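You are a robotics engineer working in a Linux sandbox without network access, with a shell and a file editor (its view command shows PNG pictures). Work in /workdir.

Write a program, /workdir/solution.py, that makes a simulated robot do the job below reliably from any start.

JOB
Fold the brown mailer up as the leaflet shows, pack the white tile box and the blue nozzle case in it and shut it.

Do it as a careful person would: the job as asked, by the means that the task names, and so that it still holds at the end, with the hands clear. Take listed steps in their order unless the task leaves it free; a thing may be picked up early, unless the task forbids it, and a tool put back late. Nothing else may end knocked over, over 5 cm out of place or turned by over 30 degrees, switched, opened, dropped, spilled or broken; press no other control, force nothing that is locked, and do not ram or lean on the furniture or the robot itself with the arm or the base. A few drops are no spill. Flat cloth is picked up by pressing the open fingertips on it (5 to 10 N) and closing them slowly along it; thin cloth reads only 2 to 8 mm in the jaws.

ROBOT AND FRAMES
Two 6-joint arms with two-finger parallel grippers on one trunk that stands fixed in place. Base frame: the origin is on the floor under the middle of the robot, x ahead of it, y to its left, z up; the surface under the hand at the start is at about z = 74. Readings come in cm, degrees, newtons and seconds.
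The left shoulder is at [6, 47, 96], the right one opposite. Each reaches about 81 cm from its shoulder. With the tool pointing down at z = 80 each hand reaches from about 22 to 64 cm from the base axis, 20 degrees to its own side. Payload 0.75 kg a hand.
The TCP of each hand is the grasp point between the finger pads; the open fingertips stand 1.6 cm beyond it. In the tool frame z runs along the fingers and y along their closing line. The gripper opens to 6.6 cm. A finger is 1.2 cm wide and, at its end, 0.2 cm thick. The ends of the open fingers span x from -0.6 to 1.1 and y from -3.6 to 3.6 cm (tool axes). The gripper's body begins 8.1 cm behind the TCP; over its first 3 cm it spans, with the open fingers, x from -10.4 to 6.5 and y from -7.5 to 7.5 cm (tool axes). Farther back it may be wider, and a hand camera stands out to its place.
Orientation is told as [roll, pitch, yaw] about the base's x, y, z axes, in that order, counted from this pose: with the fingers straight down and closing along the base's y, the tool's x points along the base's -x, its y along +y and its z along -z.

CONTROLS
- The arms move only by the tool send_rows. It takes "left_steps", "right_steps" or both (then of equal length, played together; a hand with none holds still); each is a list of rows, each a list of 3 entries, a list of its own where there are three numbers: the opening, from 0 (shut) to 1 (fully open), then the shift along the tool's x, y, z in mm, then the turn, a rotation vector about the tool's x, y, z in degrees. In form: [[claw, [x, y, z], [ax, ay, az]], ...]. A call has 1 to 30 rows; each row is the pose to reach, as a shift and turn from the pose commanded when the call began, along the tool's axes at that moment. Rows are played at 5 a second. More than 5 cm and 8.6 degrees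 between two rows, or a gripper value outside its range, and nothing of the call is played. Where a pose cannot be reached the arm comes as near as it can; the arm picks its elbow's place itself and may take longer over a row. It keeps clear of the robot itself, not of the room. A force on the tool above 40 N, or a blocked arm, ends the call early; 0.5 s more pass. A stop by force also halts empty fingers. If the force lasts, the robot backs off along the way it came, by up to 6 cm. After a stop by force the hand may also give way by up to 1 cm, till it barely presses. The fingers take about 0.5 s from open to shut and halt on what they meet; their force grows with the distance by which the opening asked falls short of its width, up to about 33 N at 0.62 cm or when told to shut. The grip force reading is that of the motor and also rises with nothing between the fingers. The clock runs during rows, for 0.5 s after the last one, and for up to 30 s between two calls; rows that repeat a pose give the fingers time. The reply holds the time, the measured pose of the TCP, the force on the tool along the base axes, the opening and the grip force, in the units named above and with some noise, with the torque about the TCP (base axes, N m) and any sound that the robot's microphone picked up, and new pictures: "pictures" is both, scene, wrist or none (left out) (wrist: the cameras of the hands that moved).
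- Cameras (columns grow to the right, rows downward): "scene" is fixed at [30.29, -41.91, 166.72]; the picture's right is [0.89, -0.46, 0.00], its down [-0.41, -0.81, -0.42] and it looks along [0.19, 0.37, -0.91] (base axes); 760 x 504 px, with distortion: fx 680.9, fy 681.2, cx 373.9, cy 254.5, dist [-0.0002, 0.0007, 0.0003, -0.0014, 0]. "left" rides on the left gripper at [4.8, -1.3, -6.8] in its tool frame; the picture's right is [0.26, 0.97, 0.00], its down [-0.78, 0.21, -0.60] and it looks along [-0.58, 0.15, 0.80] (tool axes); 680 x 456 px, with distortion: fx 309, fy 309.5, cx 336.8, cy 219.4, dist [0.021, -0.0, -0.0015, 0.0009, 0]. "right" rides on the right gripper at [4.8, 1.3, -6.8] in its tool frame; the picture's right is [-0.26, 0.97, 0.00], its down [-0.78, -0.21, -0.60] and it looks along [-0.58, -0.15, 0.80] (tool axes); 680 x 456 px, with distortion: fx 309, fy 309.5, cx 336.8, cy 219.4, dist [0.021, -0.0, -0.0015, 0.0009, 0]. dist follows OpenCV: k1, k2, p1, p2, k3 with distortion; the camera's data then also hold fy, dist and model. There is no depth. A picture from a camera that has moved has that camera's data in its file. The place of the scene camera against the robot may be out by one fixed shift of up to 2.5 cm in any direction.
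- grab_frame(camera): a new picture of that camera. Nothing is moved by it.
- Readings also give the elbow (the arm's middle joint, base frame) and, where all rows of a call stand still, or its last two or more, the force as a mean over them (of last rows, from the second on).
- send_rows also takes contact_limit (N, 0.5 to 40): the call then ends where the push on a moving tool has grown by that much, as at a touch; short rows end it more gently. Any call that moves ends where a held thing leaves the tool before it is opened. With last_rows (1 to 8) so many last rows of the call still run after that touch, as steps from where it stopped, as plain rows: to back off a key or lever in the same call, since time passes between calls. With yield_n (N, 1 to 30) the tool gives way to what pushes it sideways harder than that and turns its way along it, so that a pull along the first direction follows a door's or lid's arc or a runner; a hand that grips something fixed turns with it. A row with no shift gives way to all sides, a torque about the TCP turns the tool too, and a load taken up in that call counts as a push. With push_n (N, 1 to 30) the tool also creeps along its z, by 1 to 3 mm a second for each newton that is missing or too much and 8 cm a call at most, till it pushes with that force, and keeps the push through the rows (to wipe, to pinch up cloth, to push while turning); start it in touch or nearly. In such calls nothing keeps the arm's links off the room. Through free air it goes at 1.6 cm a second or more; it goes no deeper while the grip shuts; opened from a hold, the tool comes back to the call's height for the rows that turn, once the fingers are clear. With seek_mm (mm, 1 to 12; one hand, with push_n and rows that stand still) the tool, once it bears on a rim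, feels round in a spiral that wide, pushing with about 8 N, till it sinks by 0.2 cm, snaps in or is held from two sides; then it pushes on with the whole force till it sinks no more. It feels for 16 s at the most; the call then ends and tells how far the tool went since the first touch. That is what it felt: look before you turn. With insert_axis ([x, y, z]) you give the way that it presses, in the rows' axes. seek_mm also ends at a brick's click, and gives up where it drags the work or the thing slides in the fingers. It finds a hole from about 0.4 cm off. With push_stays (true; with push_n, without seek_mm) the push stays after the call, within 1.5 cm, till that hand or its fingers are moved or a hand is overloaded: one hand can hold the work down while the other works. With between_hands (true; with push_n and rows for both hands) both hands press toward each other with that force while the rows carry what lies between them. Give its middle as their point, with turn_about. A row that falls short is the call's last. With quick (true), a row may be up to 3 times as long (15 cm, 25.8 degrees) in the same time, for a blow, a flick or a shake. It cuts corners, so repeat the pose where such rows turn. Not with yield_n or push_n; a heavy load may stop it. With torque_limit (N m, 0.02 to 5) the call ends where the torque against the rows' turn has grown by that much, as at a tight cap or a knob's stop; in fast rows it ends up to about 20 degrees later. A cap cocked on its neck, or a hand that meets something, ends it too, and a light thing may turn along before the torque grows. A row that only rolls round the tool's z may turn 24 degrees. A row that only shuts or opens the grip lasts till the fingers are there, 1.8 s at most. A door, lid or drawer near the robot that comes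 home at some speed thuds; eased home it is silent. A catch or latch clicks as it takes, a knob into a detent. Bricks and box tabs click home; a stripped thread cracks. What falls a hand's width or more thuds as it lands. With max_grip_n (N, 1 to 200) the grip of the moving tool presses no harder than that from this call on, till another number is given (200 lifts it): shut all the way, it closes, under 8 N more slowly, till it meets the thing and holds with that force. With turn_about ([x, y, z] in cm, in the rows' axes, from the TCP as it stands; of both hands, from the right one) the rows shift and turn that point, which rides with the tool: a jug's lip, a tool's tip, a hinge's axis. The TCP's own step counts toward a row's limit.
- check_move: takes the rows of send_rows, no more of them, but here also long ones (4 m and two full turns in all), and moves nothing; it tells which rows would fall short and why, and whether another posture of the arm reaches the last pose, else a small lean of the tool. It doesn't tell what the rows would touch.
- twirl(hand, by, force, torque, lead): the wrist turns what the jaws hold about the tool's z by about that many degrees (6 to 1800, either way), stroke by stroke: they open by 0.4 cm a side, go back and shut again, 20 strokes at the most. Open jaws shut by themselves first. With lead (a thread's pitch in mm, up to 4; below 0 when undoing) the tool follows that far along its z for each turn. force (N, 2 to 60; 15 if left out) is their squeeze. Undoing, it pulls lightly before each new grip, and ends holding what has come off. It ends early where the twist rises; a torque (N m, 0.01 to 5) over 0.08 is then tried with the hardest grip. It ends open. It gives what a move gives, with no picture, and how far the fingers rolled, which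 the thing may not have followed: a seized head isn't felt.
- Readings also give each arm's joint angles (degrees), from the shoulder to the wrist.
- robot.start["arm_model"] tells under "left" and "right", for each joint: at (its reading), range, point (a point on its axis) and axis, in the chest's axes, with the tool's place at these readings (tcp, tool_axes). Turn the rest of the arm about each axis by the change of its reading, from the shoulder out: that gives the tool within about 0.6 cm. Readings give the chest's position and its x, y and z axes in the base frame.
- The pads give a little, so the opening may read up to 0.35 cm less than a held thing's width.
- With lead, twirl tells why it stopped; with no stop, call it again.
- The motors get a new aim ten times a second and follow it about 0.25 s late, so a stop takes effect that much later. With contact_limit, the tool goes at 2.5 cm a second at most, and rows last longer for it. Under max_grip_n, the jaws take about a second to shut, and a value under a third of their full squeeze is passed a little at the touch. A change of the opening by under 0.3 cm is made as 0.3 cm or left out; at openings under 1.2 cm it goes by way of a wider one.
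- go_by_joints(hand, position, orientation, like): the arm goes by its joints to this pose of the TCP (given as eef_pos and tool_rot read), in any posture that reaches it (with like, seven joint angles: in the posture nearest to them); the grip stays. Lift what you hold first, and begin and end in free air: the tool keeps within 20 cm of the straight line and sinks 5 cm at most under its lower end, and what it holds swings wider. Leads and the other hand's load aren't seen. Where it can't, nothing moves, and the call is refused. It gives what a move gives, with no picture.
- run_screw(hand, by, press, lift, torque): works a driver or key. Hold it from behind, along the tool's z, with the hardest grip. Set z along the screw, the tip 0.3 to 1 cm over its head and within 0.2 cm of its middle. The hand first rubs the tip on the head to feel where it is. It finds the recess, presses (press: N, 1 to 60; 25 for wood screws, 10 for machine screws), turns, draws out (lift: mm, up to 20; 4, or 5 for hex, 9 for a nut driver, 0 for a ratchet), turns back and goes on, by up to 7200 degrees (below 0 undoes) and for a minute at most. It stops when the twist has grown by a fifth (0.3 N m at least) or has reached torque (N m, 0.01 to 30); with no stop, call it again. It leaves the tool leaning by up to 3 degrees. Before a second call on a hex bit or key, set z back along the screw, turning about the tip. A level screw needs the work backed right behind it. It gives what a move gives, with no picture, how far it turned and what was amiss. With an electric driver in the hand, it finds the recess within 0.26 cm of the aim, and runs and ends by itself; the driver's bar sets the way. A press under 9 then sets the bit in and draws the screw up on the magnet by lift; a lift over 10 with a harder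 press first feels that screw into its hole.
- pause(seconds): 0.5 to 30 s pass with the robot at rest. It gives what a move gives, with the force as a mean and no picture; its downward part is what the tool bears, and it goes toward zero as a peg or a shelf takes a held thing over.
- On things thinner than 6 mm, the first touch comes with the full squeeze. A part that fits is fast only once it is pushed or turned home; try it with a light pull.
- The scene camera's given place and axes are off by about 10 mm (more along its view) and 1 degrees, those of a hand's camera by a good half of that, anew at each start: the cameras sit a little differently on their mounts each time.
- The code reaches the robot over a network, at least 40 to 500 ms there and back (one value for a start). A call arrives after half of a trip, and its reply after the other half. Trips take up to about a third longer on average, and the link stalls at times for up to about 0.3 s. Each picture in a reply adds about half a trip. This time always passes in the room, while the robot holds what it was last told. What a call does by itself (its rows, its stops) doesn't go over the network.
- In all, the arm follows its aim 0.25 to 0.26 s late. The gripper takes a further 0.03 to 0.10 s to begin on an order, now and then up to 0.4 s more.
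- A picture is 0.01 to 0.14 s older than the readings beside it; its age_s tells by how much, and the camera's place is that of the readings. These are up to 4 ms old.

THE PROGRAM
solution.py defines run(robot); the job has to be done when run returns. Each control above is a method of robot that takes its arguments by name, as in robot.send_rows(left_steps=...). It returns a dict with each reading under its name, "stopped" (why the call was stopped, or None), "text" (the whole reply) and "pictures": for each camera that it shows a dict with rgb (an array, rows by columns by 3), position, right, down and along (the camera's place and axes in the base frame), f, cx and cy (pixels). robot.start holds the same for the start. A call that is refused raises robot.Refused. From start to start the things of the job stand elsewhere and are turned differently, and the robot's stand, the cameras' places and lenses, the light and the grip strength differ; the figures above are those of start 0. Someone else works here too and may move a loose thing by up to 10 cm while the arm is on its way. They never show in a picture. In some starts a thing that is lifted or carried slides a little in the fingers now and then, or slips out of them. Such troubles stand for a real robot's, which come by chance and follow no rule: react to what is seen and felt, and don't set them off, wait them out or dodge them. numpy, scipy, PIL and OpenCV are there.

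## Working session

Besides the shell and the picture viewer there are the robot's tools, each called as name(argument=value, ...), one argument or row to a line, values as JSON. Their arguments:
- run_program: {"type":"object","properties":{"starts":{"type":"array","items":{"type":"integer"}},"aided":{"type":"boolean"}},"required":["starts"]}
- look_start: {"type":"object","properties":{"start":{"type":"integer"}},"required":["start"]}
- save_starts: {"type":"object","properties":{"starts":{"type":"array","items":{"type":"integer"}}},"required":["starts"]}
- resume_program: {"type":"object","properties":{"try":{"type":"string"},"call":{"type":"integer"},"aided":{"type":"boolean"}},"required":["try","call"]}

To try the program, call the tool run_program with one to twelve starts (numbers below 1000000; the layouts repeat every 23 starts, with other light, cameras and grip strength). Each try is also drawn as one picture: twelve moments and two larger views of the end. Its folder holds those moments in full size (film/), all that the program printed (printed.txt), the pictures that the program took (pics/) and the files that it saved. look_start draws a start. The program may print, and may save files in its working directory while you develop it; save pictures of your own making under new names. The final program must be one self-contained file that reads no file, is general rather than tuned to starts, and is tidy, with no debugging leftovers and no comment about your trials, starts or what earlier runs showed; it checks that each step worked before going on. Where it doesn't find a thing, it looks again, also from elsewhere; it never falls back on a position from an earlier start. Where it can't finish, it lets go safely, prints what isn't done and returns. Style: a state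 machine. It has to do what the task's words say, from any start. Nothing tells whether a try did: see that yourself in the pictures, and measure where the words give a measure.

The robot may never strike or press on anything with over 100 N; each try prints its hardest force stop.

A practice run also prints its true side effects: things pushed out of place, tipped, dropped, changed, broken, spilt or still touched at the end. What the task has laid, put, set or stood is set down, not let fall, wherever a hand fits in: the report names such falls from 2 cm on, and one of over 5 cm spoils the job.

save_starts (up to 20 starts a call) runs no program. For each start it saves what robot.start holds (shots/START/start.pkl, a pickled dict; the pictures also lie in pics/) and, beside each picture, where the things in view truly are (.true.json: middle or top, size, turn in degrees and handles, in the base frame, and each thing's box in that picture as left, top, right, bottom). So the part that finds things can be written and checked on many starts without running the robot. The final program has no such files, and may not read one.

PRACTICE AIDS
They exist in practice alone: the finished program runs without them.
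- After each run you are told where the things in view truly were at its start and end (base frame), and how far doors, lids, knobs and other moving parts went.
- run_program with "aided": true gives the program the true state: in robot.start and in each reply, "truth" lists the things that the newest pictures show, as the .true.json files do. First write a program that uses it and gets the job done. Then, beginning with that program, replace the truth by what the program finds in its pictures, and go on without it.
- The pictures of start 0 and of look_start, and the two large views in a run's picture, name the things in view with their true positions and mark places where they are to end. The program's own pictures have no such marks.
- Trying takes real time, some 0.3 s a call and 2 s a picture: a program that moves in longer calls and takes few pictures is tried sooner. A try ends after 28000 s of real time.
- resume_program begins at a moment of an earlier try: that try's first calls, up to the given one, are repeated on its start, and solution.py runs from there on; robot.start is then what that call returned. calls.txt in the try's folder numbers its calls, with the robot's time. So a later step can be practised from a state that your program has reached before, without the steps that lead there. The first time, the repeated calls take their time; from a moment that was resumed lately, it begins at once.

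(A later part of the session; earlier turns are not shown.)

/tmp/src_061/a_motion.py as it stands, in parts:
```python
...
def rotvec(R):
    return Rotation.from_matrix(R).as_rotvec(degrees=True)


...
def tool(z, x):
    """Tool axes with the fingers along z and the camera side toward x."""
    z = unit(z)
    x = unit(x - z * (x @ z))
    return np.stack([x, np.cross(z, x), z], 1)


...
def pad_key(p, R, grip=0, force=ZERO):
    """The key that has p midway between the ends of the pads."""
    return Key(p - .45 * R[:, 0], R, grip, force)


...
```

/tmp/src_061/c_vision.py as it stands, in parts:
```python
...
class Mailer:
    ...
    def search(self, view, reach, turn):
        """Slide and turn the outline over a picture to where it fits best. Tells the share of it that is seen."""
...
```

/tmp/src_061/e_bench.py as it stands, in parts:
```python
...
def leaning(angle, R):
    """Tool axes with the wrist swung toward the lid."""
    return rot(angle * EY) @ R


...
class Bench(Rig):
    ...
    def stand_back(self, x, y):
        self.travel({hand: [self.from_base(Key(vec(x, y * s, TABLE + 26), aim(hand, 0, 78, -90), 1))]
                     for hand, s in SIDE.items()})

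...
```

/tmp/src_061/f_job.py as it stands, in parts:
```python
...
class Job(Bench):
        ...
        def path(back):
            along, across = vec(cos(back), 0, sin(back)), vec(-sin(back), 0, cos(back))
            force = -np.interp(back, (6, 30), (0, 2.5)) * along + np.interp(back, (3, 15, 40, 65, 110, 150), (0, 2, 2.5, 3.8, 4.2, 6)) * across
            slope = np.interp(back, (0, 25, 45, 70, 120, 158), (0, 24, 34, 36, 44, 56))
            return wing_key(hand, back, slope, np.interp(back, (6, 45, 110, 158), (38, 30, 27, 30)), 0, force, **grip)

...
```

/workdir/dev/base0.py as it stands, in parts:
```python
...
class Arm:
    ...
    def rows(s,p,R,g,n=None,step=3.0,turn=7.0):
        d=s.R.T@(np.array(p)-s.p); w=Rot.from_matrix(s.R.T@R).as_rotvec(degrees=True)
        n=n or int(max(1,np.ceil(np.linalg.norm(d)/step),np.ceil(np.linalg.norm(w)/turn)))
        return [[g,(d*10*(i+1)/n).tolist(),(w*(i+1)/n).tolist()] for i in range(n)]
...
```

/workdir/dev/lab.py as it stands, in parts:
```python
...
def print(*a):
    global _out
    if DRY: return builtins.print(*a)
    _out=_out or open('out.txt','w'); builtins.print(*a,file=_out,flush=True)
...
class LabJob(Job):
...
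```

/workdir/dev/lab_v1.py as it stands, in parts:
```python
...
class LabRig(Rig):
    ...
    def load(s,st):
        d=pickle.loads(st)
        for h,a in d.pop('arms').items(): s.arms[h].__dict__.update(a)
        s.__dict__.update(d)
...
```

```bash
cd /workdir; sed -n '15,72p;291,310p;370,395p' runs/061_start37/out.txt | cut -c1-220
```

```text
 #27 44s survey:120 |r[ 1.2 -5.8 13.9] d[ 0.  -0.1 -0.4] F[11 12 -3] w6.6 
 #30 48s stand_back:135<survey:123 |l[ 8.9 32.2 25.8] d[-0.1  0.2 -0.2] F[-11   2  -4] w6.6 |r[  8.9 -32.2  26. ] d[-0.1 -0.2 -0. ] F[12  4  1] w6.6 
   calibrated 13 err[-0.1  0.2] 0
     left [-0.41 -0.1  -0.26  0.03  2.38 -0.43 -1.09  0.5   1.08 -1.09  0.59  0.01  0.17 -0.11 -0.25  0.16  0.37  0.09]
     right [ 0.02  0.26 -0.49  1.02 -0.1   2.06  0.38 -0.28 -0.02  0.02 -0.76  0.2  -0.13  0.07 -0.03 -0.03  0.02  0.  ]
     scene [-0.25  0.24 -0.77 -0.36  0.77  0.82]
 #32 51s stand_back:135<find:218 |l[10.2 25.1 26. ] d[0.  0.1 0. ] F[ 6 -6  3] w6.6 |r[-17.1 -32.8  26.3] d[0.2 0.  0.3] F[ 6 -1  4] w6.6 |err[-0.1  0.2] 0 
FIND #33 p16-16 tile box [32.39 32.32 74.  ] 99 err[-0.31  0.22] 0
FIND #33 p16-16 nozzle case [ 43.16 -23.44  74.  ] 68 err[0.06 0.36] 1
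   workplace [36.1  0.  74. ]
== CLEAR #33 51s 22:59 
 #34 55s pick:261<park:168 |l[15.2 27.  11.9] d[-0.1 -0.1 -0.1] F[-1  0  4] w6.6 |err[-0.1  0.2] 0 
SPOT #35 p17-17 pick:263<park:168 tile box [32.23 32.37 74.  ] 99 err[-0.47  0.27] 0
 #36 57s pick:269<park:168 |l[14.6 25.1  6.1] d[-0.1 -0.1  0. ] F[2 0 5] w6.6 |err[-0.1  0.2] 0 
SPOT #37 p18-18 pick:263<park:168 tile box [32.2  32.35 74.  ] 99 err[-0.5   0.25] 0
 #38 59s pick:269<park:168 |l[14.3 24.2  3.7] d[-0.1 -0.2  0.1] F[ 2 -2  4] w6.6 |err[-0.1  0.2] 0 
 #39 60s pick:271<park:168 |l[14.4 24.3  3.6] d[ 0.1 -0.1  0. ] F[2 0 4] w6.6 |err[-0.1  0.2] 0 
SPOT #41 p19-20 pick:263<park:168 tile box [25.07 34.99 74.  ] 97 err[-0.23  0.19] 1
 #42 62s pick:265<park:168 |l[14.4 24.1 12. ] d[ 0.1 -0.3 -0. ] F[ 0  0 -7] w6.6 |err[-0.1  0.2] 0 
 #43 64s pick:261<park:168 |l[10.1 32.5 12.2] d[ 0.  -0.2  0.1] F[ 6 -6 -3] w6.6 |err[-0.1  0.2] 0 
SPOT #44 p21-21 pick:263<park:168 tile box [24.93 35.   74.  ] 97 err[-0.37  0.2 ] 1
 #45 66s pick:269<park:168 |l[ 9.1 30.6  6.1] d[-0.1 -0.1 -0. ] F[ 2 -1  5] w6.6 |err[-0.1  0.2] 0 
SPOT #46 p22-22 pick:263<park:168 tile box [24.93 34.99 74.  ] 97 err[-0.37  0.19] 1
 #47 67s pick:269<park:168 |l[ 8.8 29.7  3.7] d[-0.2 -0.1  0.1] F[ 2 -3  5] w6.6 |err[-0.1  0.2] 0 
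 #48 68s pick:271<park:168 |l[ 9.  29.8  3.6] d[0. 0. 0.] F[ 0 -1  4] w6.6 |err[-0.1  0.2] 0 
SPOT #49 p23-23 pick:263<park:168 tile box [24.93 34.96 74.  ] 97 err[-0.37  0.16] 1
  !! 50 ["left hand out of reach, approached as far as the arm can: row 5 (row 5: the arm would meet the robot's body; short by 0.7 cm and 0.0 degrees)"]
 #50 70s pick:269<park:168 |l[ 8.7 28.3  1.2] d[ 0.2 -0.2  0.7] F[ 1 -1  5] w6.6 |err[-0.1  0.2] 0 
TROUBLE a move was cut short (out of reach) at ['make_room:162', 'park:168', 'pick:269', 'go:288', 'play:312']
Could not make room for the folding: a move was cut short (out of reach).
 #51 71s withdraw:203<let_go:94 |l[ 8.7 28.3  1. ] d[-0.  -0.  -0.1] F[0 0 5] w6.6 |err[-0.1  0.2] 0 
 #52 74s withdraw:204<let_go:94 |l[ 9.2 29.4 11.9] d[ 0.2  0.  -0.1] F[ 2  1 -8] w6.6 |err[-0.1  0.2] 0 
 #53 75s withdraw:203<let_go:94 |r[-17.3 -32.8  26.3] d[-0.1  0.   0.2] F[ 9 -1  3] w6.6 |err[-0.1  0.2] 0 
 #54 76s withdraw:204<let_go:94 |r[-17.3 -32.8  26.3] d[-0.1  0.   0.2] F[ 8 -1  2] w6.6 |err[-0.1  0.2] 0 
 #55 79s inspect:131<let_go:100 |l[ 2.9 14.3 18.7] d[ 0.1  0.2 -0.4] F[-5  8 -1] w6.6 |r[  2.6 -13.7  19. ] d[-0.3  0.4 -0.2] F[-19  -4  -2] w6.6 |err[-0.1  0.2] 0 
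LOOK #58 p24 inspect:132<let_go:100 lr err[-0.1  0.2] 0 mis[1, 1, 1]  (0.4s)
== CLEAR #58 79s 23:00 
 #59 82s pick:261<park:168 |r[ -2.9 -34.2  12. ] d[-0.1  0.  -0.1] F[12  0 -3] w6.6 |err[-0.1  0.2] 0 
SPOT #60 p27-27 pick:263<park:168 nozzle case [ 43.27 -23.43  74.  ] 68 err[0.17 0.37] 1
 #61 84s pick:269<park:168 |r[ -1.2 -32.7   6. ] d[-0.1  0.1 -0.1] F[2 0 4] w6.6 |err[-0.1  0.2] 0 
SPOT #62 p28-28 pick:263<park:168 nozzle case [ 43.2  -23.44  74.  ] 68 err[0.1  0.36] 1
 #63 85s pick:269<park:168 |r[ -0.5 -32.    3.4] d[-0.   0.2 -0.2] F[3 0 4] w6.6 |err[-0.1  0.2] 0 
 #64 86s pick:271<park:168 |r[ -0.5 -32.1   3.4] d[-0.1  0.  -0.2] F[ 8  1 -6] w6.6 |err[-0.1  0.2] 0 
 #65 87s pick:271<park:168 |r[ -0.4 -32.1   3.7] d[0.1 0.  0.1] F[ 0  0 -8] w6.6 |err[-0.1  0.2] 0 
 #66 88s pick:271<park:168 |r[ -0.6 -32.1   3.6] d[-0.1  0.   0.1] F[12  1 -5] w6.6 |err[-0.1  0.2] 0 
SPOT #67 p29-29 pick:263<park:168 nozzle case [ 43.23 -23.46  74.  ] 68 err[0.13 0.34] 1
 #68 90s pick:269<park:168 |r[  0.6 -31.2   0.5] d[0.1 0.2 0. ] F[-6 -1  4] w6.6 |err[-0.1  0.2] 0 
 #69 93s pick:275<park:168 |r[  0.7 -31.1   0.5] d[ 0.1  0.2 -0. ] F[-10  -1   3] w3.95 |err[-0.1  0.2] 0 
 #70 96s park:177<make_room:162 |r[  4.9 -43.1   3. ] d[ 0.   0.1 -0.1] F[-10   2   3] w3.95 |err[-0.1  0.2] 0 
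SPOT #71 p30-30 set_down:297<park:178 nozzle case [ 51.86 -32.14  76.48] 24 err[0.16 0.26] 0
 #72 98s set_down:300<park:178 |r[  5.1 -43.1   3. ] d[-0.  -0.1 -0.1] F[-11   2   3] w3.95 |err[-0.1  0.2] 0 
 #73 98s set_down:302<park:178 |r[  5.1 -43.    2. ] d[ 0. -0. -0.] F[-5  0  4] w3.95 |err[-0.1  0.2] 0 
 #74 100s set_down:303<park:178 |r[  5.2 -42.9   0.6] d[0.1 0.1 0.1] F[-2  1  4] w3.95 |err[-0.1  0.2] 0 
 #75 102s set_down:305<park:178 |r[  5.3 -43.    0.5] d[0.2 0.  0.1] F[2 0 3] w4.73 |err[-0.1  0.2] 0 
 #76 103s set_down:307<park:178 |r[  5.2 -42.9  11.4] d[ 0.1  0.1 -0.1] F[ 1  1 -7] w4.73 |err[-0.1  0.2] 0 
 #77 106s stand_back:135<find:218 |l[10.1 25.  26.4] d[-0.1  0.   0.4] F[ 1 -1 -6] w6.6 |r[-17.3 -32.7  26. ] d[-0.1  0.1  0. ] F[8 1 2] w6.6 |err[-0.1  0.2] 0 
FIND #78 p31-31 tile box [25.05 35.   74.  ] 96 err[-0.25  0.2 ] 0
FIND #78 p31-31 nozzle case [ 52.1  -31.86  74.  ] 25 err[0.1  0.34] 1
== PACK_TILES #310 492s 23:26 F=90? B=89? lW=17 L=-46
 #311 496s pick:261<carry_in:589 |l[-11.9  38.3  12.4] d[ 0.2 -0.3  0.3] F[ 8 -2 -2] w6.6 |err[-0.1  0.3] 1 F=90 B=89 lW=17 L=-46
SPOT #312 p81-81 pick:263<carry_in:589 tile box [24.99 35.02 74.  ] 97 err[-0.31  0.22] 1
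 #313 498s pick:269<carry_in:589 |l[-12.   36.3   6.1] d[-0.1 -0.2  0. ] F[ 2 -1  4] w6.6 |err[-0.1  0.3] 1 F=90 B=89 lW=17 L=-46
SPOT #314 p82-82 pick:263<carry_in:589 tile box [24.96 34.99 74.  ] 97 err[-0.34  0.19] 1
 #315 499s pick:269<carry_in:589 |l[-11.9  35.4   3.7] d[-0.  -0.2  0.1] F[2 0 5] w6.6 |err[-0.1  0.3] 1 F=90 B=89 lW=17 L=-46
 #316 500s pick:271<carry_in:589 |l[-11.7  35.5   3.7] d[ 0.1 -0.1  0.1] F[-6  3  2] w6.6 |err[-0.1  0.3] 1 F=90 B=89 lW=17 L=-46
 #317 501s pick:271<carry_in:589 |l[-12.   35.6   3.5] d[-0.1 -0.  -0.1] F[ 2 -1  5] w6.6 |err[-0.1  0.3] 1 F=90 B=89 lW=17 L=-46
 #318 502s pick:271<carry_in:589 |l[-11.6  35.4   3.8] d[ 0.2 -0.2  0.3] F[-1  1 -9] w6.6 |err[-0.1  0.3] 1 F=90 B=89 lW=17 L=-46
SPOT #319 p83-83 pick:263<carry_in:589 tile box [24.97 34.98 74.  ] 97 err[-0.33  0.18] 1
  !! 320 ["left hand out of reach, approached as far as the arm can: row 5 (row 5: the arm would meet the robot's body; short by 0.7 cm and 0.0 degrees)"]
 #320 504s pick:269<carry_in:589 |l[-11.6  34.2   1.2] d[ 0.1 -0.2  0.7] F[0 1 4] w6.6 |err[-0.1  0.3] 1 F=90 B=89 lW=17 L=-46
TROUBLE a move was cut short (out of reach) at ['pack:577', 'carry_in:589', 'pick:269', 'go:288', 'play:312']
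Could not pack the tile box: a move was cut short (out of reach).
 #321 505s withdraw:203<let_go:94 |l[-11.6  34.1   1.1] d[ 0. -0. -0.] F[0 1 5] w6.6 |err[-0.1  0.3] 1 F=90 B=89 lW=17 L=-46
 #322 508s withdraw:204<let_go:94 |l[-11.7  35.4  12.1] d[-0.   0.2  0.1] F[ 0  0 -8] w6.6 |err[-0.1  0.3] 1 F=90 B=89 lW=17 L=-46
 #323 509s withdraw:203<let_go:94 |r[  3.  -14.1  19.3] d[-0. -0.  0.] F[-9 -4  0] w6.58 |err[-0.1  0.3] 1 F=90 B=89 lW=17 L=-46
 #324 510s withdraw:204<let_go:94 |r[  3.2 -14.5  19.7] d[-0.1 -0.1 -0.2] F[-5 -3 -4] w6.58 |err[-0.1  0.3] 1 F=90 B=89 lW=17 L=-46
 #325 512s inspect:131<let_go:100 |l[ 2.8 14.6 18.7] d[-0.   0.4 -0.4] F[-12   7  -1] w6.6 |r[  2.8 -14.1  18.9] d[-0.1 -0.  -0.2] F[5 2 3] w6.58 |err[-0.1  0.3] 1 F=90? B=89? lW=17 L=-46
LOOK #328 p84 inspect:132<let_go:100 lr err[-0.1  0.3] 0 mis[0, 0, 0] F=91 B=90 L=-47/-46 lW=17/17 (1.0s)
== PACK_TILES #380 571s 23:29 F=90? B=89? lW=17 L=-46
 #381 575s pick:261<carry_in:589 |l[-12.   38.3  12.2] d[ 0.2 -0.3  0.2] F[ 8 -2  0] w6.6 |err[-0.1  0.3] 1 F=90 B=89 lW=17 L=-46
SPOT #382 p105-105 pick:263<carry_in:589 tile box [25.58 34.69 74.  ] 105 err[-0.32  0.19] 1
 #383 577s pick:269<carry_in:589 |l[-11.5  36.2   6.1] d[ 0.1 -0.  -0. ] F[2 0 6] w6.6 |err[-0.1  0.3] 1 F=90 B=89 lW=17 L=-46
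SPOT #384 p106-106 pick:263<carry_in:589 tile box [25.55 34.67 74.  ] 105 err[-0.35  0.17] 1
 #385 579s pick:269<carry_in:589 |l[-11.4  35.3   3.6] d[-0. -0.  0.] F[2 0 4] w6.6 |err[-0.1  0.3] 1 F=90 B=89 lW=17 L=-46
SPOT #386 p107-107 pick:263<carry_in:589 tile box [25.53 34.68 74.  ] 105 err[-0.37  0.18] 1
 #387 581s pick:269<carry_in:589 |l[-10.9  34.1   0.6] d[ 0.2 -0.   0.1] F[0 1 4] w6.6 |err[-0.1  0.3] 1 F=90 B=89 lW=17 L=-46
 #388 583s pick:275<carry_in:589 |l[-10.8  34.    0.6] d[ 0.2 -0.1  0.1] F[2 0 4] w4.45 |err[-0.1  0.3] 1 F=90 B=89 lW=17 L=-46
 #389 587s carry_in:595<pack:577 |l[ 0.4 22.2  2.4] d[-0.   0.2 -0.2] F[-6  7  2] w4.45 |err[-0.1  0.3] 1 F=90? B=89? lW=17 L=-46
LOOK #391 p108 carry_in:597<pack:577 r err[-0.1  0.3] 0 mis[0, 0] F=91 B=90 L=-47/-46 lW=17/17 (0.3s)
 #392 590s carry_in:598<pack:577 |l[0.7 2.7 8.2] d[-0.2  0.2 -0.3] F[-8 13  0] w4.45 |err[-0.1  0.3] 0 F=90 B=89 lW=17 L=-46
LOOK #394 p110 carry_in:599<pack:577 r err[-0.1  0.2] 0 mis[7, 15] F=91/90 B=89/89 L=-46/-46 lW=17/17 (0.9s)
SPOT #395 p112-112 set_down:297<carry_in:600 tile box [36.63  2.62 81.77] 179 err[-0.27  0.12] 0
 #396 593s set_down:300<carry_in:600 |l[0.7 2.6 8.3] d[-0.1 -0.  -0.3] F[ 3 -5  1] w4.45 |err[-0.1  0.2] 0 F=90 B=89 lW=17 L=-46
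 #397 594s set_down:301<carry_in:600 |l[0.9 2.9 7.9] d[ 0.   0.2 -0.7] F[ 10 -17  -5] w4.45 |err[-0.1  0.2] 0 F=90 B=89 lW=17 L=-46
 #398 595s set_down:301<carry_in:600 |l[0.9 2.8 8.5] d[ 0.   0.1 -0.1] F[ 11 -17  -4] w4.45 |err[-0.1  0.2] 0 F=90 B=89 lW=17 L=-46
 #399 596s set_down:301<carry_in:600 |l[0.9 2.8 8.6] d[0.  0.1 0. ] F[ 2 -1 -8] w4.45 |err[-0.1  0.2] 0 F=90 B=89 lW=17 L=-46
 #400 598s set_down:302<carry_in:600 |l[1.  2.6 2.5] d[ 0.2 -0.   0.3] F[ 1 -1  4] w4.45 |err[-0.1  0.2] 0 F=90 B=89 lW=17 L=-46
 #401 599s set_down:303<carry_in:600 |l[1.  2.6 1. ] d[ 0.1 -0.   0.3] F[ 1 -2  4] w4.45 |err[-0.1  0.2] 0 F=90 B=89 lW=17? L=-46
 #402 601s set_down:305<carry_in:600 |l[0.9 2.6 1. ] d[ 0.  -0.1  0.2] F[ 1 -2  4] w5.25 |err[-0.  -0.1] 0 F=90 B=89 lW=17? L=-46
 #403 602s set_down:307<carry_in:600 |l[ 0.8  2.8 11.7] d[-0.1  0.1 -0.1] F[ 1 -2 -7] w5.25 |err[-0.  -0.2] 0 F=90 B=89 lW=17 L=-46
 #404 605s inspect:131<pack:583 |l[ 3.  14.5 18.6] d[ 0.2  0.4 -0.5] F[15 -7 -2] w6.6 |err[-0.  -0.2] 0 F=90? B=89? lW=17 L=-46
LOOK #406 p113 inspect:132<pack:583 l err[-0.1  0.3] -0 mis[25, 28] F=91 B=90 L=-47/-46 lW=16/17 (1.0s)
SPOT #407 p115-115 pack:584 tile box [37.12  3.05 74.28] 179 err[0.02 0.15] 0
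== PACK_NOZZLES #407 605s 23:31 F=90? B=89? lW=17 L=-46
```

```bash
cd /workdir; for d in runs/061_*; do echo $d; awk '/^== BACK/{f=1} /^== RIGHT_EARS/{f=0} f' $d/out.txt | grep 'raise_back:32[78]\|raise_back:34[35]\|TROUBLE' | grep -v 'slip_under:38[0]' | cut -c1-170; done; grep -n 'def raise_back' src/f_job.py; sed -n '322,347p' src/f_job.py | head -5
```

```text
runs/061_start26
 #144 212s raise_back:327 |l[15.4 12.7  2. ] d[-0.  -0.2  0.1] F[-10   5   5] w3.3 |err[-0.2  0.1] -2 F=86
 #145 214s slip_under:373<raise_back:328 |r[-4.7 -5.   4.8] d[-0.1  0.5  0.4] F[ 7  9 -6] w0.24 |err[0.1 0.4] -2 tilt6 F=88
 #146 216s slip_under:374<raise_back:328 |l[15.5  9.1  1.8] d[ 0.1 -0.1 -0.2] F[-11   6   5] w3.3 |err[-0.1  0.6] -2 tilt6 F=88
 #147 218s slip_under:375<raise_back:328 |r[-5.  -4.6  4.1] d[-0.3  0.2  0.2] F[ 5  8 10] w0.26 |err[-0.   0.5] 1 F=85 lW=7
 #154 230s raise_back:343 |l[14.6  9.2  1.2] d[ 0.9  1.2 -0.2] F[5 3 4] w2.62 |err[ 0.  -0.2] 0 B=4 F=68 lW=10
 #155 231s pinch:142<raise_back:345 |l[14.6  8.7  1.3] d[0.8 0.8 0.1] F[-12   7   6] w0.19 |err[ 0.  -0.2] 0 F=68 lW=38
runs/061_start27
 #122 183s raise_back:327 |l[15.5 12.9  1.9] d[ 0.   0.  -0.1] F[-8  4  4] w3.31 |err[-0.2 -0. ] -2 F=87
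 #123 185s slip_under:373<raise_back:328 |r[-4.6 -5.2  4.8] d[0.  0.3 0.4] F[ 7  8 -2] w0.19 |err[-0.2  0.3] -2 tilt7 F=88
 #124 186s slip_under:374<raise_back:328 |l[15.3  9.1  1.9] d[-0.1 -0.1 -0. ] F[-11   5   5] w3.31 |err[-0.2  0.4] -2 tilt7 F=88
 #125 188s slip_under:375<raise_back:328 |r[-5.  -5.1  3.9] d[-0.2 -0.3  0. ] F[6 7 9] w0.19 |err[-0.1  0.8] 0 F=86 lW=7
 #132 200s raise_back:343 |l[15.1  9.9  1.3] d[ 1.4  2.  -0.1] F[5 5 6] w2.76 |err[-0.1 -0.2] 1 F=66 B=2 lW=7
TROUBLE the fingers have not got far enough onto the wing at ['<lambda>:57', 'raise_back:344', 'require:25']
 #146 226s raise_back:327 |l[15.5 12.8  1.8] d[ 0.1 -0.1 -0.1] F[-10   5   5] w3.34 |err[0.  0.1] 1 F=90
 #147 228s slip_under:373<raise_back:328 |r[-4.7 -5.4  4.6] d[-0.1  0.1  0.2] F[ 5  9 -3] w0.19 |err[-0.1  0.2] -0 tilt8 F=89 lW=-3
 #148 230s slip_under:374<raise_back:328 |l[15.5  9.2  1.9] d[ 0.   0.  -0.1] F[-11   6   6] w3.34 |err[-0.2  0.3] -0 tilt8 F=90
 #149 232s slip_under:375<raise_back:328 |r[-4.8 -5.   3.7] d[ 0.  -0.2 -0.1] F[7 9 8] w0.19 |err[-0.3  0.4] 2 tilt2 F=89 B=2 lW=5
 #156 243s raise_back:343 |l[14.6  9.2  1.2] d[ 0.9  1.2 -0.2] F[4 5 6] w2.59 |err[-0.  -0.1] 1 F=70 B=4 lW=11
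 #157 244s pinch:142<raise_back:345 |l[14.6  8.8  1.4] d[0.8 0.8 0.1] F[-8  7  7] w0.19 |err[-0.1 -0.1] -0 F=70 lW=38
runs/061_start28
 #119 192s raise_back:327 |l[15.5 12.7  1.8] d[ 0.  -0.2 -0.2] F[-11   4   4] w3.3 |err[-0.3  0. ] -2 F=87
 #120 194s slip_under:373<raise_back:328 |r[-4.6 -5.4  4.7] d[0.  0.1 0.3] F[ 6 10 -4] w0.19 |err[-0.1  0.3] -2 tilt7 F=88
 #121 195s slip_under:374<raise_back:328 |l[15.5  9.1  1.9] d[ 0.  -0.1 -0.1] F[-12   6   5] w3.3 |err[-0.1  0.4] -2 tilt7 F=88
 #122 197s slip_under:375<raise_back:328 |r[-4.9 -5.1  3.8] d[-0.1 -0.3 -0. ] F[7 8 8] w0.21 |err[-0.1  0.6] -0 F=87 lW=7
 #129 209s raise_back:343 |l[15.   9.7  1.3] d[ 1.3  1.7 -0.1] F[9 2 2] w2.65 |err[-0.  -0.1] -0 F=67 B=3 lW=8
 #130 210s pinch:142<raise_back:345 |l[14.6  8.7  1.4] d[0.8 0.8 0.1] F[-9  6  6] w0.19 |err[-0.  -0.1] -0 F=67 lW=38
runs/061_start31
 #138 209s raise_back:327 |l[15.4 12.8  1.9] d[-0.1 -0.1  0. ] F[-9  6  5] w3.31 |err[-0.6  0.1] -3 F=86
 #139 211s slip_under:373<raise_back:328 |r[-4.5 -5.1  4.7] d[0.1 0.4 0.3] F[ 8  9 -4] w0.23 |err[-0.5  0.5] -2 tilt7 F=88
 #140 213s slip_under:374<raise_back:328 |l[15.5  9.1  1.8] d[ 0.  -0.1 -0.1] F[-11   6   5] w3.31 |err[-0.5  0.5] -2 tilt7 F=88
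 #141 215s slip_under:375<raise_back:328 |r[-4.9 -4.8  3.9] d[-0.1  0.   0.1] F[ 7 10  8] w0.23 |err[-0.5  0.7] 1 lW=8 F=86
 #148 227s raise_back:343 |l[14.9  9.2  1.2] d[ 1.1  1.2 -0.2] F[2 4 6] w2.65 |err[-0.2  0.1] 0 lW=11 B=4 F=67
 #149 228s pinch:142<raise_back:345 |l[14.8  8.8  1.3] d[1.  0.9 0.1] F[ 7 -3 -1] w0.2 |err[-0.1  0.1] 0 lW=37 F=67
TROUBLE a move was cut short (stopped in row 2 (right hand): the force on the tool passed its limit at 40 N (the readings are from after the stop); the commanded pose is 
 #163 256s raise_back:327 |l[15.3 12.7  1.7] d[-0.1 -0.2 -0.2] F[-9  6  5] w3.31 |err[ 0.2 -0.1] -0 lW=15 F=90
 #164 258s slip_under:373<raise_back:328 |r[-4.6 -5.4  4.5] d[0.  0.1 0.1] F[ 7  9 -5] w0.2 |err[-0.2  0.3] -1 tilt6 lW=5 F=89
 #165 260s slip_under:374<raise_back:328 |l[15.4  9.2  1.9] d[-0.1 -0.  -0.1] F[-11   6   6] w3.31 |err[-0.3  0.4] -1 tilt6 lW=10 F=89
 #166 262s slip_under:375<raise_back:328 |r[-4.9 -5.1  3.8] d[-0.2 -0.3  0. ] F[ 7 10  7] w0.2 |err[-0.2  0.5] 1 lW=19 F=87
 #173 274s raise_back:343 |l[14.7  9.   1.3] d[ 1.   1.1 -0.1] F[8 0 0] w2.77 |err[-0.2  0.1] -0 lW=18 F=71
 #174 275s pinch:142<raise_back:345 |l[14.5  8.7  1.2] d[ 0.7  0.7 -0. ] F[-11   8   6] w0.2 |err[-0.2  0.1] -0 lW=37 F=71
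runs/061_start33
 #137 193s raise_back:327 |l[15.3 12.8  1.8] d[-0.1 -0.1 -0.2] F[-12   6   5] w3.29 |err[0.  0.2] -2 F=86
 #138 195s slip_under:373<raise_back:328 |r[-4.5 -5.3  4.5] d[0.1 0.3 0.1] F[ 9  9 -4] w0.22 |err[0.2 0.5] -2 tilt6 F=88
 #139 197s slip_under:374<raise_back:328 |l[15.3  9.1  1.9] d[-0.2 -0.1 -0.1] F[-13   6   5] w3.29 |err[0.2 0.5] -2 tilt6 F=88
 #140 198s slip_under:375<raise_back:328 |r[-4.8 -4.9  3.8] d[-0.1 -0.1 -0. ] F[ 6  8 10] w0.22 |err[0.1 0.7] 1 F=86 lW=8
 #147 210s raise_back:343 |l[14.6  9.1  1.2] d[ 0.9  1.1 -0.2] F[1 2 4] w2.67 |err[0.6 0.1] 0 B=4 F=68 lW=11
 #148 211s pinch:142<raise_back:345 |l[14.5  8.7  1.2] d[ 0.8  0.7 -0. ] F[-14   9   6] w0.22 |err[0.6 0.1] -1 F=68 lW=37
runs/061_start34
 #147 227s raise_back:327 |l[15.4 12.7  1.8] d[-0.1 -0.2 -0.1] F[-11   5   5] w3.3 |err[-0.3  0.2] -1 F=88
 #148 229s slip_under:373<raise_back:328 |r[-4.8 -5.2  4.8] d[-0.1  0.4  0.4] F[ 6 10 -4] w0.19 |err[-0.2  0.5] -1 tilt8 F=89
 #149 231s slip_under:374<raise_back:328 |l[15.5  9.1  1.8] d[ 0.  -0.1 -0.1] F[-12   5   6] w3.3 |err[-0.3  0.6] -1 tilt8 F=89
 #150 232s slip_under:375<raise_back:328 |r[-4.8 -4.9  3.8] d[-0.1 -0.1 -0. ] F[ 6 10  8] w0.19 |err[-0.5  0.9] 1 lW=6 F=87
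 #157 245s raise_back:343 |l[14.7  9.4  1.3] d[ 0.9  1.4 -0.1] F[3 4 7] w2.78 |err[-0.2  0.2] -1 lW=10 B=3 F=67
 #158 246s pinch:142<raise_back:345 |l[14.7  8.9  1.5] d[1.  0.9 0.3] F[-7  7  8] w0.19 |err[-0.2  0.3] -1 lW=37 F=67
runs/061_start36
 #143 200s raise_back:327 |l[15.5 12.8  1.8] d[ 0.1 -0.1 -0.1] F[-10   4   5] w3.3 |err[-0.4 -0.1] -1 F=86
 #144 202s slip_under:373<raise_back:328 |r[-4.7 -5.1  4.7] d[-0.1  0.4  0.3] F[ 7  9 -4] w0.24 |err[-0.1  0.2] -1 tilt6 F=88
 #145 204s slip_under:374<raise_back:328 |l[15.4  9.   1.9] d[-0.  -0.1  0. ] F[-10   6   5] w3.3 |err[-0.1  0.2] -1 tilt6 F=88
 #146 206s slip_under:375<raise_back:328 |r[-5.  -4.9  3.9] d[-0.2 -0.1  0.1] F[ 6 10  8] w0.24 |err[-0.3  0.5] 1 tilt1 F=85 lW=9
 #153 217s raise_back:343 |l[15.1  9.8  1.2] d[ 1.4  1.8 -0.2] F[5 5 6] w2.51 |err[-0.2 -0. ] 1 B=3 F=67 lW=8
TROUBLE the fingers have not got far enough onto the wing at ['<lambda>:57', 'raise_back:344', 'require:25']
 #167 243s raise_back:327 |l[15.4 12.8  2. ] d[-0.  -0.1  0.1] F[-9  5  5] w3.28 |err[ 0.1 -0.1] 0 F=90
 #168 245s slip_under:373<raise_back:328 |r[-4.7 -5.4  4.5] d[-0.   0.2  0.1] F[ 7  9 -4] w0.2 |err[-0.1 -0. ] -1 tilt7 F=89
 #169 246s slip_under:374<raise_back:328 |l[15.4  9.1  1.8] d[-0.1 -0.1 -0.1] F[-11   6   5] w3.28 |err[-0.2  0.1] -1 tilt7 F=89
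 #170 248s slip_under:375<raise_back:328 |r[-4.7 -5.2  3.8] d[ 0.1 -0.4 -0.1] F[ 6  8 10] w0.22 |err[-0.5  0.3] 1 tilt3 B=2 F=90 lW=5
 #177 260s raise_back:343 |l[14.9  9.5  1.2] d[ 1.2  1.5 -0.2] F[6 3 6] w2.55 |err[-0.1 -0. ] 1 B=4 F=71 lW=9
 #178 261s pinch:142<raise_back:345 |l[14.8  9.   1.4] d[1.  1.  0.2] F[-11   8   6] w0.22 |err[-0.1 -0. ] -0 F=71 lW=37
runs/061_start37
 #138 201s raise_back:327 |l[15.4 12.8  1.9] d[-0.1 -0.1 -0.1] F[-9  5  6] w3.3 |err[-0.4  0.2] -2 F=87
 #139 203s slip_under:373<raise_back:328 |r[-4.5 -5.3  4.8] d[0.1 0.2 0.4] F[ 7  8 -4] w0.21 |err[-0.3  0.5] -1 tilt7 F=88
 #140 205s slip_under:374<raise_back:328 |l[15.4  9.1  1.9] d[-0.1 -0.1 -0.1] F[-10   7   6] w3.3 |err[-0.3  0.5] -1 tilt7 F=88
 #141 207s slip_under:375<raise_back:328 |r[-4.9 -5.   3.9] d[-0.1 -0.2  0.1] F[ 6  8 10] w0.21 |err[-0.4  0.7] 1 F=86 lW=8
 #148 219s raise_back:343 |l[14.5  9.   1.1] d[ 0.8  1.  -0.3] F[5 3 5] w2.63 |err[-0.1  0.3] 1 F=67 B=4 lW=11
 #149 220s pinch:142<raise_back:345 |l[14.5  8.7  1.2] d[ 0.7  0.7 -0. ] F[-11   8   4] w0.18 |err[-0.1  0.3] -0 F=67 lW=38
runs/061_start38
 #151 249s raise_back:327 |l[15.4 12.8  1.8] d[-0.  -0.1 -0.1] F[-11   5   5] w3.31 |err[0.2 0. ] -2 F=87
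 #152 251s slip_under:373<raise_back:328 |r[-4.6 -5.2  4.7] d[0.  0.3 0.3] F[ 6 10 -5] w0.22 |err[0.4 0.2] -3 tilt7 F=87
 #153 253s slip_under:374<raise_back:328 |l[15.4  9.1  1.8] d[-0.1 -0.1 -0.1] F[-13   6   6] w3.31 |err[0.3 0.3] -3 tilt7 F=87
 #154 255s slip_under:375<raise_back:328 |r[-4.8 -4.9  3.9] d[ 0.  -0.1  0. ] F[7 9 8] w0.22 |err[0.2 0.5] 0 F=86 lW=8
 #161 267s raise_back:343 |l[15.1  9.6  1.3] d[ 1.3  1.6 -0.1] F[14  0 -2] w2.78 |err[ 0.4 -0.1] -0 F=67 B=4 lW=9
 #162 269s pinch:142<raise_back:345 |l[14.9  9.1  1.4] d[1.1 1.1 0.2] F[-13   9   8] w0.22 |err[ 0.5 -0.1] -0 F=67 lW=37
runs/061_start42
 #131 187s raise_back:327 |l[15.5 12.6  1.7] d[ 0.  -0.3 -0.2] F[-10   4   6] w3.3 |err[0.1 0.2] -1 F=88
 #132 189s slip_under:373<raise_back:328 |r[-4.6 -5.2  4.7] d[0.  0.3 0.4] F[ 7 10 -4] w0.21 |err[0.1 0.5] -1 tilt7 F=88
 #133 190s slip_under:374<raise_back:328 |l[15.4  9.1  1.8] d[-0.1 -0.1 -0.1] F[-10   6   5] w3.3 |err[0.1 0.5] -1 tilt7 F=88
 #134 192s slip_under:375<raise_back:328 |r[-4.9 -4.8  3.9] d[-0.1  0.   0. ] F[ 8 11  8] w0.21 |err[0.  0.5] 1 tilt1 lW=8 F=87
 #141 204s raise_back:343 |l[14.8  9.5  1.2] d[ 1.1  1.5 -0.2] F[4 5 6] w2.6 |err[0.3 0.2] 1 lW=9 B=3 F=67
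 #142 205s pinch:142<raise_back:345 |l[14.7  8.9  1.6] d[1.  0.9 0.3] F[10 -4  0] w0.18 |err[0.4 0.3] 1 lW=36 F=67
TROUBLE a move was cut short (stopped in row 2 (right hand): the force on the tool passed its limit at 40 N (the readings are from after the stop); the commanded pose is 
 #156 230s raise_back:327 |l[15.4 12.5  1.9] d[-0.1 -0.4 -0.1] F[-9  5  5] w3.3 |err[0.3 0.2] 1 lW=14 F=89
 #157 232s slip_under:373<raise_back:328 |r[-4.7 -5.4  4.6] d[-0.1  0.2  0.2] F[ 7  9 -5] w0.23 |err[0.2 0.4] -1 tilt6 lW=8 F=89
 #158 234s slip_under:374<raise_back:328 |l[15.4  9.   2.1] d[-0.  -0.2  0.2] F[-11   5   6] w3.3 |err[0.2 0.5] -1 tilt6 lW=10 F=89
 #159 236s slip_under:375<raise_back:328 |r[-4.9 -4.8  4. ] d[-0.1  0.   0.2] F[ 7 10 10] w0.23 |err[0.  0.4] 2 lW=20 F=87
 #166 247s raise_back:343 |l[13.9  8.4  1.4] d[0.2 0.5 0. ] F[3 1 3] w2.63 |err[0.2 0.1] 0 lW=24 F=71
 #167 248s pinch:142<raise_back:345 |l[13.9  8.3  1.2] d[ 0.1  0.3 -0.1] F[-13   6   4] w0.18 |err[0.2 0.2] 0 lW=38 F=71
runs/061_start44
 #159 276s raise_back:327 |l[15.4 12.9  1.7] d[-0.1  0.  -0.2] F[-9  5  5] w3.3 |err[ 0.2 -0.2] -1 F=88
 #160 278s slip_under:373<raise_back:328 |r[-4.7 -5.4  4.7] d[-0.   0.2  0.3] F[ 7  8 -3] w0.19 |err[0.3 0.1] -2 tilt7 F=88
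 #161 280s slip_under:374<raise_back:328 |l[15.4  9.1  1.8] d[-0.1 -0.1 -0.1] F[-10   6   5] w3.3 |err[0.3 0.1] -1 tilt7 F=88
 #162 282s slip_under:375<raise_back:328 |r[-4.8 -5.1  3.8] d[-0.  -0.3 -0. ] F[3 5 9] w0.19 |err[0.1 0.4] 0 F=86 lW=8
 #169 296s raise_back:343 |l[14.8  9.4  1.2] d[ 1.   1.4 -0.1] F[3 4 5] w2.62 |err[ 0.3 -0.2] 0 F=68 B=4 lW=11
 #170 298s pinch:142<raise_back:345 |l[14.7  8.9  1.4] d[1.  0.9 0.1] F[-10   7   7] w0.19 |err[ 0.3 -0.2] 0 F=68 lW=37
runs/061_start45
 #121 181s raise_back:327 |l[15.3 12.8  1.8] d[-0.2 -0.1 -0.2] F[-9  5  4] w3.31 |err[-0.1  0. ] -2 F=87
 #122 183s slip_under:373<raise_back:328 |r[-4.5 -5.2  4.9] d[0.1 0.3 0.5] F[ 8  9 -4] w0.23 |err[-0.1  0.4] -2 tilt7 F=88
 #123 185s slip_under:374<raise_back:328 |l[15.5  9.2  1.9] d[ 0.  -0.  -0.1] F[-11   5   5] w3.31 |err[-0.1  0.5] -1 tilt7 F=88
 #124 187s slip_under:375<raise_back:328 |r[-4.8 -4.8  4. ] d[-0.1 -0.   0.2] F[7 9 7] w0.26 |err[-0.2  0.7] 1 F=86 lW=8
 #131 198s raise_back:343 |l[14.8  9.3  1.2] d[ 1.   1.4 -0.2] F[3 3 6] w2.67 |err[0.1 0.2] 1 F=68 B=3 lW=10
 #132 200s pinch:142<raise_back:345 |l[14.7  8.9  1.4] d[0.9 1.  0.2] F[-9  7  6] w0.2 |err[0.1 0.2] -0 F=68 lW=37
318:    def raise_back(self, hand):
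        flat = self.mailer["back"] < 12
        if flat:
            under = [finger_key(vec(15, s * y, z), wing_key(hand, 0, 0, 42, 0).R, .5, -EZ)
                     for y, z in ((14.5, 5), (14, .7), (10.3, .7))]
            self.take_wall(other)
```

```bash
cd /workdir; for d in runs/061_*; do echo $d; awk '/^== BACK/{f=1} /^== RIGHT_EARS/{f=0} f' $d/out.txt | grep 'press_base:148' | cut -c1-120; done; for n in 31 42; do awk '/^== BACK/{f=1} /^== RIGHT_EARS/{f=0} f' runs/061_start$n/out.txt | sed -n '9,20p' | cut -c1-420; done; cat src/b_mailer.py
```

```text
runs/061_start26
 #152 226s press_base:148<raise_back:340 |r[-3.   1.7  3.4] d[-0.3  0.2  0.2] F[1 3 4] w0.0 |err[ 0.  -0.1] 0 tilt1 B=2 
runs/061_start27
 #130 197s press_base:148<raise_back:340 |r[-3.   1.3  2.9] d[-0.3 -0.2 -0.4] F[2 2 4] w0.0 |err[0. 0.] 0 tilt1 F=67 B=2
 #154 240s press_base:148<raise_back:340 |r[-2.6  1.   2.8] d[ 0.1 -0.5 -0.5] F[ 0 -1  4] w0.0 |err[0.1 0.1] -0 tilt2 F=
runs/061_start28
 #127 206s press_base:148<raise_back:340 |r[-2.7  1.5  3.2] d[ 0.  -0.  -0.1] F[1 3 4] w0.0 |err[-0.  -0.1] -0 tilt1 F=6
runs/061_start31
 #146 224s press_base:148<raise_back:340 |r[-2.7  1.6  3.3] d[-0.   0.1  0. ] F[2 2 4] w0.0 |err[-0.1  0.1] 0 tilt2 lW=3
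 #171 271s press_base:148<raise_back:340 |r[-2.8  1.3  3.4] d[-0.1 -0.2  0.1] F[0 3 4] w0.0 |err[-0.2  0.1] -0 lW=18 F=7
runs/061_start33
 #145 207s press_base:148<raise_back:340 |r[-2.8  1.5  3.1] d[-0.1  0.  -0.1] F[1 2 5] w0.0 |err[0.6 0.1] 0 tilt2 B=2 F=
runs/061_start34
 #155 242s press_base:148<raise_back:340 |r[-2.7  1.6  3.2] d[-0.   0.1 -0. ] F[1 1 4] w0.0 |err[-0.2  0.2] -1 tilt1 lW=
runs/061_start36
 #151 214s press_base:148<raise_back:340 |r[-2.9  1.6  3.1] d[-0.2  0.1 -0.1] F[1 3 4] w0.0 |err[-0.2 -0. ] -0 tilt3 B=2
 #175 257s press_base:148<raise_back:340 |r[-2.8  1.4  3.2] d[-0.1 -0.1 -0.1] F[0 3 4] w0.0 |err[-0.1 -0. ] -0 tilt2 B=2
runs/061_start37
 #146 216s press_base:148<raise_back:340 |r[-2.9  1.4  3.1] d[-0.2 -0.1 -0.1] F[0 2 4] w0.0 |err[0.  0.3] -0 tilt2 F=67 
runs/061_start38
 #159 264s press_base:148<raise_back:340 |r[-2.7  1.5  3.3] d[ 0.  0. -0.] F[1 3 4] w0.0 |err[ 0.4 -0.1] -0 tilt2 F=67 B
runs/061_start42
 #139 201s press_base:148<raise_back:340 |r[-2.8  1.7  3.1] d[-0.1  0.2 -0.2] F[3 2 4] w0.0 |err[0.3 0.2] -0 tilt2 lW=3 
 #164 244s press_base:148<raise_back:340 |r[-2.8  1.6  3.4] d[-0.1  0.1  0.1] F[2 4 4] w0.0 |err[0.2 0.1] 0 lW=18 F=71
runs/061_start44
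 #167 292s press_base:148<raise_back:340 |r[-2.9  1.5  3. ] d[-0.2  0.  -0.3] F[1 2 3] w0.0 |err[ 0.3 -0.2] -1 tilt1 F=6
runs/061_start45
 #129 195s press_base:148<raise_back:340 |r[-2.7  1.4  3.3] d[ 0.  -0.1  0.1] F[1 3 6] w0.0 |err[0.1 0.1] -0 tilt1 F=68 
LOOK #145 p52 raise_back:337  err[-0.1  0.1] 0 tilt2 mis[0] F=64/67 B=4/2 L=2/1 lW=5/3 (0.1s)
 #146 224s press_base:148<raise_back:340 |r[-2.7  1.6  3.3] d[-0.   0.1  0. ] F[2 2 4] w0.0 |err[-0.1  0.1] 0 tilt2 lW=3 B=2 F=67
 #147 226s press_base:149<raise_back:340 |r[-2.7  1.5  0.4] d[-0.  -0.   0.1] F[-3 -4 22] w0.0 |err[-0.2  0.1] 0 lW=8 B=4 F=67
 #148 227s raise_back:343 |l[14.9  9.2  1.2] d[ 1.1  1.2 -0.2] F[2 4 6] w2.65 |err[-0.2  0.1] 0 lW=11 B=4 F=67
  !! 149 ['stopped in row 2 (right hand): the force on the tool passed its limit at 40 N (the readings are from after the stop); the commanded pose is now the measured one']
 #149 228s pinch:142<raise_back:345 |l[14.8  8.8  1.3] d[1.  0.9 0.1] F[ 7 -3 -1] w0.2 |err[-0.1  0.1] 0 lW=37 F=67
TROUBLE a move was cut short (stopped in row 2 (right hand): the force on the tool passed its limit at 40 N (the readings are from after the stop); the commanded pose is now the measured one) at ['<lambda>:57', 'raise_back:345', 'pinch:142', 'go:288', 'play:312']
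Could not fold the back wall up: a move was cut short (stopped in row 2 (right hand): the force on the tool passed its limit at 40 N (the readings are from after the stop); the commanded pose is now the measured one).
 #150 230s withdraw:203<let_go:94 |l[14.8  9.   1. ] d[-0.   0.2 -0.2] F[-2  1  0] w1.21 |err[-0.1  0.1] 0 tilt1 lW=20 F=67
 #151 232s withdraw:204<let_go:94 |l[14.2 13.9 12. ] d[-0.2  0.3 -0. ] F[ 3 -3 -7] w1.21 |err[-0.   0.1] 0 lW=15 F=67
 #152 234s withdraw:203<let_go:94 |r[-2.6  1.7  0.6] d[0.  0.2 0.1] F[2 4 2] w1.01 |err[0.1 0.1] 0 lW=15 F=67
 #153 236s withdraw:204<let_go:94 |r[-3.9 -0.6 12.3] d[-0.3  0.2  0.3] F[ 0  1 -7] w1.01 |err[0.2 0.1] -1 lW=15 F=67
LOOK #138 p54 raise_back:337  err[0.3 0.2] -0 tilt2 mis[0] F=64/67 B=4/2 L=1/1 lW=6/3 (0.1s)
 #139 201s press_base:148<raise_back:340 |r[-2.8  1.7  3.1] d[-0.1  0.2 -0.2] F[3 2 4] w0.0 |err[0.3 0.2] -0 tilt2 lW=3 B=2 F=67
 #140 202s press_base:149<raise_back:340 |r[-2.7  1.7  0.3] d[-0.   0.2  0.1] F[ 7 12 17] w0.0 |err[0.3 0.2] 1 lW=9 B=4 F=67
 #141 204s raise_back:343 |l[14.8  9.5  1.2] d[ 1.1  1.5 -0.2] F[4 5 6] w2.6 |err[0.3 0.2] 1 lW=9 B=3 F=67
  !! 142 ['stopped in row 2 (right hand): the force on the tool passed its limit at 40 N (the readings are from after the stop); the commanded pose is now the measured one']
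 #142 205s pinch:142<raise_back:345 |l[14.7  8.9  1.6] d[1.  0.9 0.3] F[10 -4  0] w0.18 |err[0.4 0.3] 1 lW=36 F=67
TROUBLE a move was cut short (stopped in row 2 (right hand): the force on the tool passed its limit at 40 N (the readings are from after the stop); the commanded pose is now the measured one) at ['<lambda>:57', 'raise_back:345', 'pinch:142', 'go:288', 'play:312']
Could not fold the back wall up: a move was cut short (stopped in row 2 (right hand): the force on the tool passed its limit at 40 N (the readings are from after the stop); the commanded pose is now the measured one).
 #143 206s withdraw:203<let_go:94 |l[14.8  9.1  1.3] d[ 0.   0.2 -0.2] F[ 3 -1  0] w1.2 |err[0.4 0.3] 1 lW=23 F=67
 #144 209s withdraw:204<let_go:94 |l[14.3 14.2 11.6] d[-0.1  0.5 -0.4] F[ 2 -1 -8] w1.2 |err[0.4 0.3] 1 lW=14 F=67
 #145 210s withdraw:203<let_go:94 |r[-2.6  1.8  0.4] d[0.2 0.1 0.1] F[5 7 2] w0.99 |err[0.6 0.2] 1 lW=14 F=67
 #146 212s withdraw:204<let_go:94 |r[-4.  -0.3 12. ] d[-0.3  0.3 -0. ] F[ 1  0 -7] w0.99 |err[0.7 0.3] 1 lW=14 F=67


# ------------------------------------------------------------------ mailer
# The mailer's frame has its origin on the table under the middle of the base,
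# x toward the lid, y to the left. Outlines are those of the flat blank.

CARD = .28
Panel = namedtuple("Panel", "parent hinge out outline")


def arc(x, y, radius, start, end, count):
    return [(x + radius * cos(a), y + radius * sin(a)) for a in np.linspace(start, end, count)]


def mirrored(half):
    return half + [(x, -y) for x, y in half[::-1]]


def lay_out_panels():
    panels = {
        "base": Panel(None, ZERO, EX, mirrored([(-4.64, 8.33), (4.64, 8.33)])),
        "front": Panel("base", -4.64 * EX, -EX, mirrored(arc(-10.7, 0, 1.1, 15, 90, 4) + [(-10.7, 8), (-4.64, 8)])),
        "back": Panel("base", 4.64 * EX, EX, mirrored([(4.64, 8), (10.75, 8)])),
        "lid": Panel("back", 10.75 * EX, EX, mirrored([(10.75, 7.2), (19.7, 7.2)])),
        "tuck": Panel("lid", 19.7 * EX, EX, mirrored([(19.7, 6.7)] + arc(22.9, 4.4, 2.3, 90, 0, 5))),
    }
    ear = [(4.95, 8), (10.55, 8), (10.45, 9.7), (8.9, 12.2), (5.3, 12.2), (4.95, 11.9)]
    wing = [(10.95, 7.2), (11.6, 9.2), (13, 11), (14.9, 12.3), (17.2, 12.3), (19.1, 7.2)]
    for side, s in SIDE.items():
        for name, parent, outline in (
                ("front ear", "front", [(-x, y) for x, y in ear]),
                ("back ear", "back", ear),
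                ("wing", "lid", wing),
                ("outer", "base", [(-4.78, 8.33), (4.78, 8.33), (4.78, 14.43), (-4.78, 14.43)]),
                ("top", side + " outer", [(-4.38, 14.43), (4.38, 14.43), (4.38, 15.1), (-4.38, 15.1)]),
                ("inner", side + " top", [(-4.35, 15.1), (4.35, 15.1), (4.05, 21.05), (-4.05, 21.05)])):
            panels[f"{side} {name}"] = Panel(parent, s * outline[0][1] * EY, s * EY, [(x, s * y) for x, y in outline])
    return panels


PANELS = lay_out_panels()


def fold(angles):
    """Turn and shift of every panel for the given crease angles."""
    poses = {"base": (np.eye(3), ZERO)}
    for name, panel in list(PANELS.items())[1:]:
        R, t = poses[panel.parent]
        Q = rot(np.cross(panel.out, EZ) * angles.get(name, 0))
        hinge = panel.hinge + EZ * CARD / 2
        poses[name] = R @ Q, t + R @ (hinge - Q @ hinge)
    return poses


def spot(angles, name, x, y, z=0.0):
    """Where a point of the flat blank lies once folded, and the way its panel's inner face looks."""
    R, t = fold(angles)[name]
    return R @ vec(x, y, z) + t, R[:, 2]
```

```bash
cd /workdir; rm -f dev/deadline; cat > solution.py <<'EOF'
import sys; sys.path.insert(0,'/workdir/dev')
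from lab import *
import re
def run(robot):
    g=LabJob(robot); g.verbose=False
    g.stand_back(32,32)
    for hand in ('left',):
        arm=g.arms[hand]; p0,R0=arm.command
        first=True
        for lean in (-10,5,20):
            for yaw in (-130,-100,-70,-40,-10,20,50):
                res=[]
                for y in (10,20,28,36,44):
                    xs=list(range(32,15,-2)); rows=[]
                    for x in xs:
                        turn=rot(yaw*EZ); R=turn@leaning(lean,tool(-EZ,-EX)); k=pad_key(vec(x,y*SIDE[hand],74.4),R,1)
                        p=k.p-TIP*R[:,2]
                        rows.append([1,(10*R0.T@(p-p0)).tolist(),rotvec(R0.T@R).tolist()])
                    try: r=robot.check_move(**{hand+'_steps':rows})
                    except robot.Refused as e: res.append(str(e)[:60]); continue
                    t=r['text']
                    if first or (yaw==-70 and y==36): print(t); first=False
                    m=re.search(r'rows? (\d+)',t) if 'short' in t else None
                    res.append(f"y{y}: "+(f"{xs[int(m.group(1))-1]}{'b' if 'body' in t else 'o'}" if m else 'ok'))
                print(hand,'lean',lean,'yaw',yaw,res)
EOF
python3 - <<'EOF'
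import json,glob
for f in sorted(glob.glob('/workdir/shots/*/pics/*scene.true.json'),key=lambda f:int(f.split('/')[3]))[:24]:
    t=json.load(open(f)); t=t if isinstance(t,list) else t.get('things',t)
    print(f.split('/')[3],[(x['name'][:9],[round(v) for v in x['centre'][:2]],round(x['yaw'])) for x in t if x['name'] in('white tile box','blue nozzle case')])
EOF
```

```text
0 [('white til', [44, 12], -64), ('blue nozz', [60, -37], -65)]
1 [('white til', [28, 29], -115), ('blue nozz', [49, -28], -108)]
2 [('white til', [45, 13], -81), ('blue nozz', [58, -42], -77)]
3 [('white til', [36, 32], -103), ('blue nozz', [33, -29], -93)]
4 [('white til', [50, 11], -98), ('blue nozz', [51, -38], -77)]
5 [('white til', [50, 41], -112), ('blue nozz', [42, -12], -131)]
6 [('white til', [39, 29], -97), ('blue nozz', [29, -31], -117)]
7 [('white til', [41, 14], -46), ('blue nozz', [46, -35], -84)]
8 [('white til', [48, 23], -72), ('blue nozz', [40, -26], -125)]
9 [('white til', [44, 15], -78), ('blue nozz', [49, -41], -119)]
10 [('white til', [27, 23], -43), ('blue nozz', [32, -38], -129)]
11 [('white til', [40, 29], -66), ('blue nozz', [42, -24], -121)]
12 [('white til', [48, 13], -108), ('blue nozz', [33, -51], -64)]
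13 [('white til', [42, 24], -64), ('blue nozz', [51, -26], -97)]
14 [('white til', [33, 32], -81), ('blue nozz', [43, -24], -113)]
15 [('white til', [59, 9], -109), ('blue nozz', [31, -30], -109)]
16 [('white til', [43, 9], -92), ('blue nozz', [58, -41], -106)]
17 [('white til', [29, 34], -48), ('blue nozz', [42, -28], -122)]
18 [('white til', [44, 8], -55), ('blue nozz', [50, -40], -64)]
19 [('white til', [37, 14], -71), ('blue nozz', [42, -44], -69)]
20 [('white til', [46, 22], -73), ('blue nozz', [37, -28], -100)]
21 [('white til', [54, 13], -83), ('blue nozz', [50, -39], -85)]
22 [('white til', [46, 8], -95), ('blue nozz', [52, -39], -89)]
```

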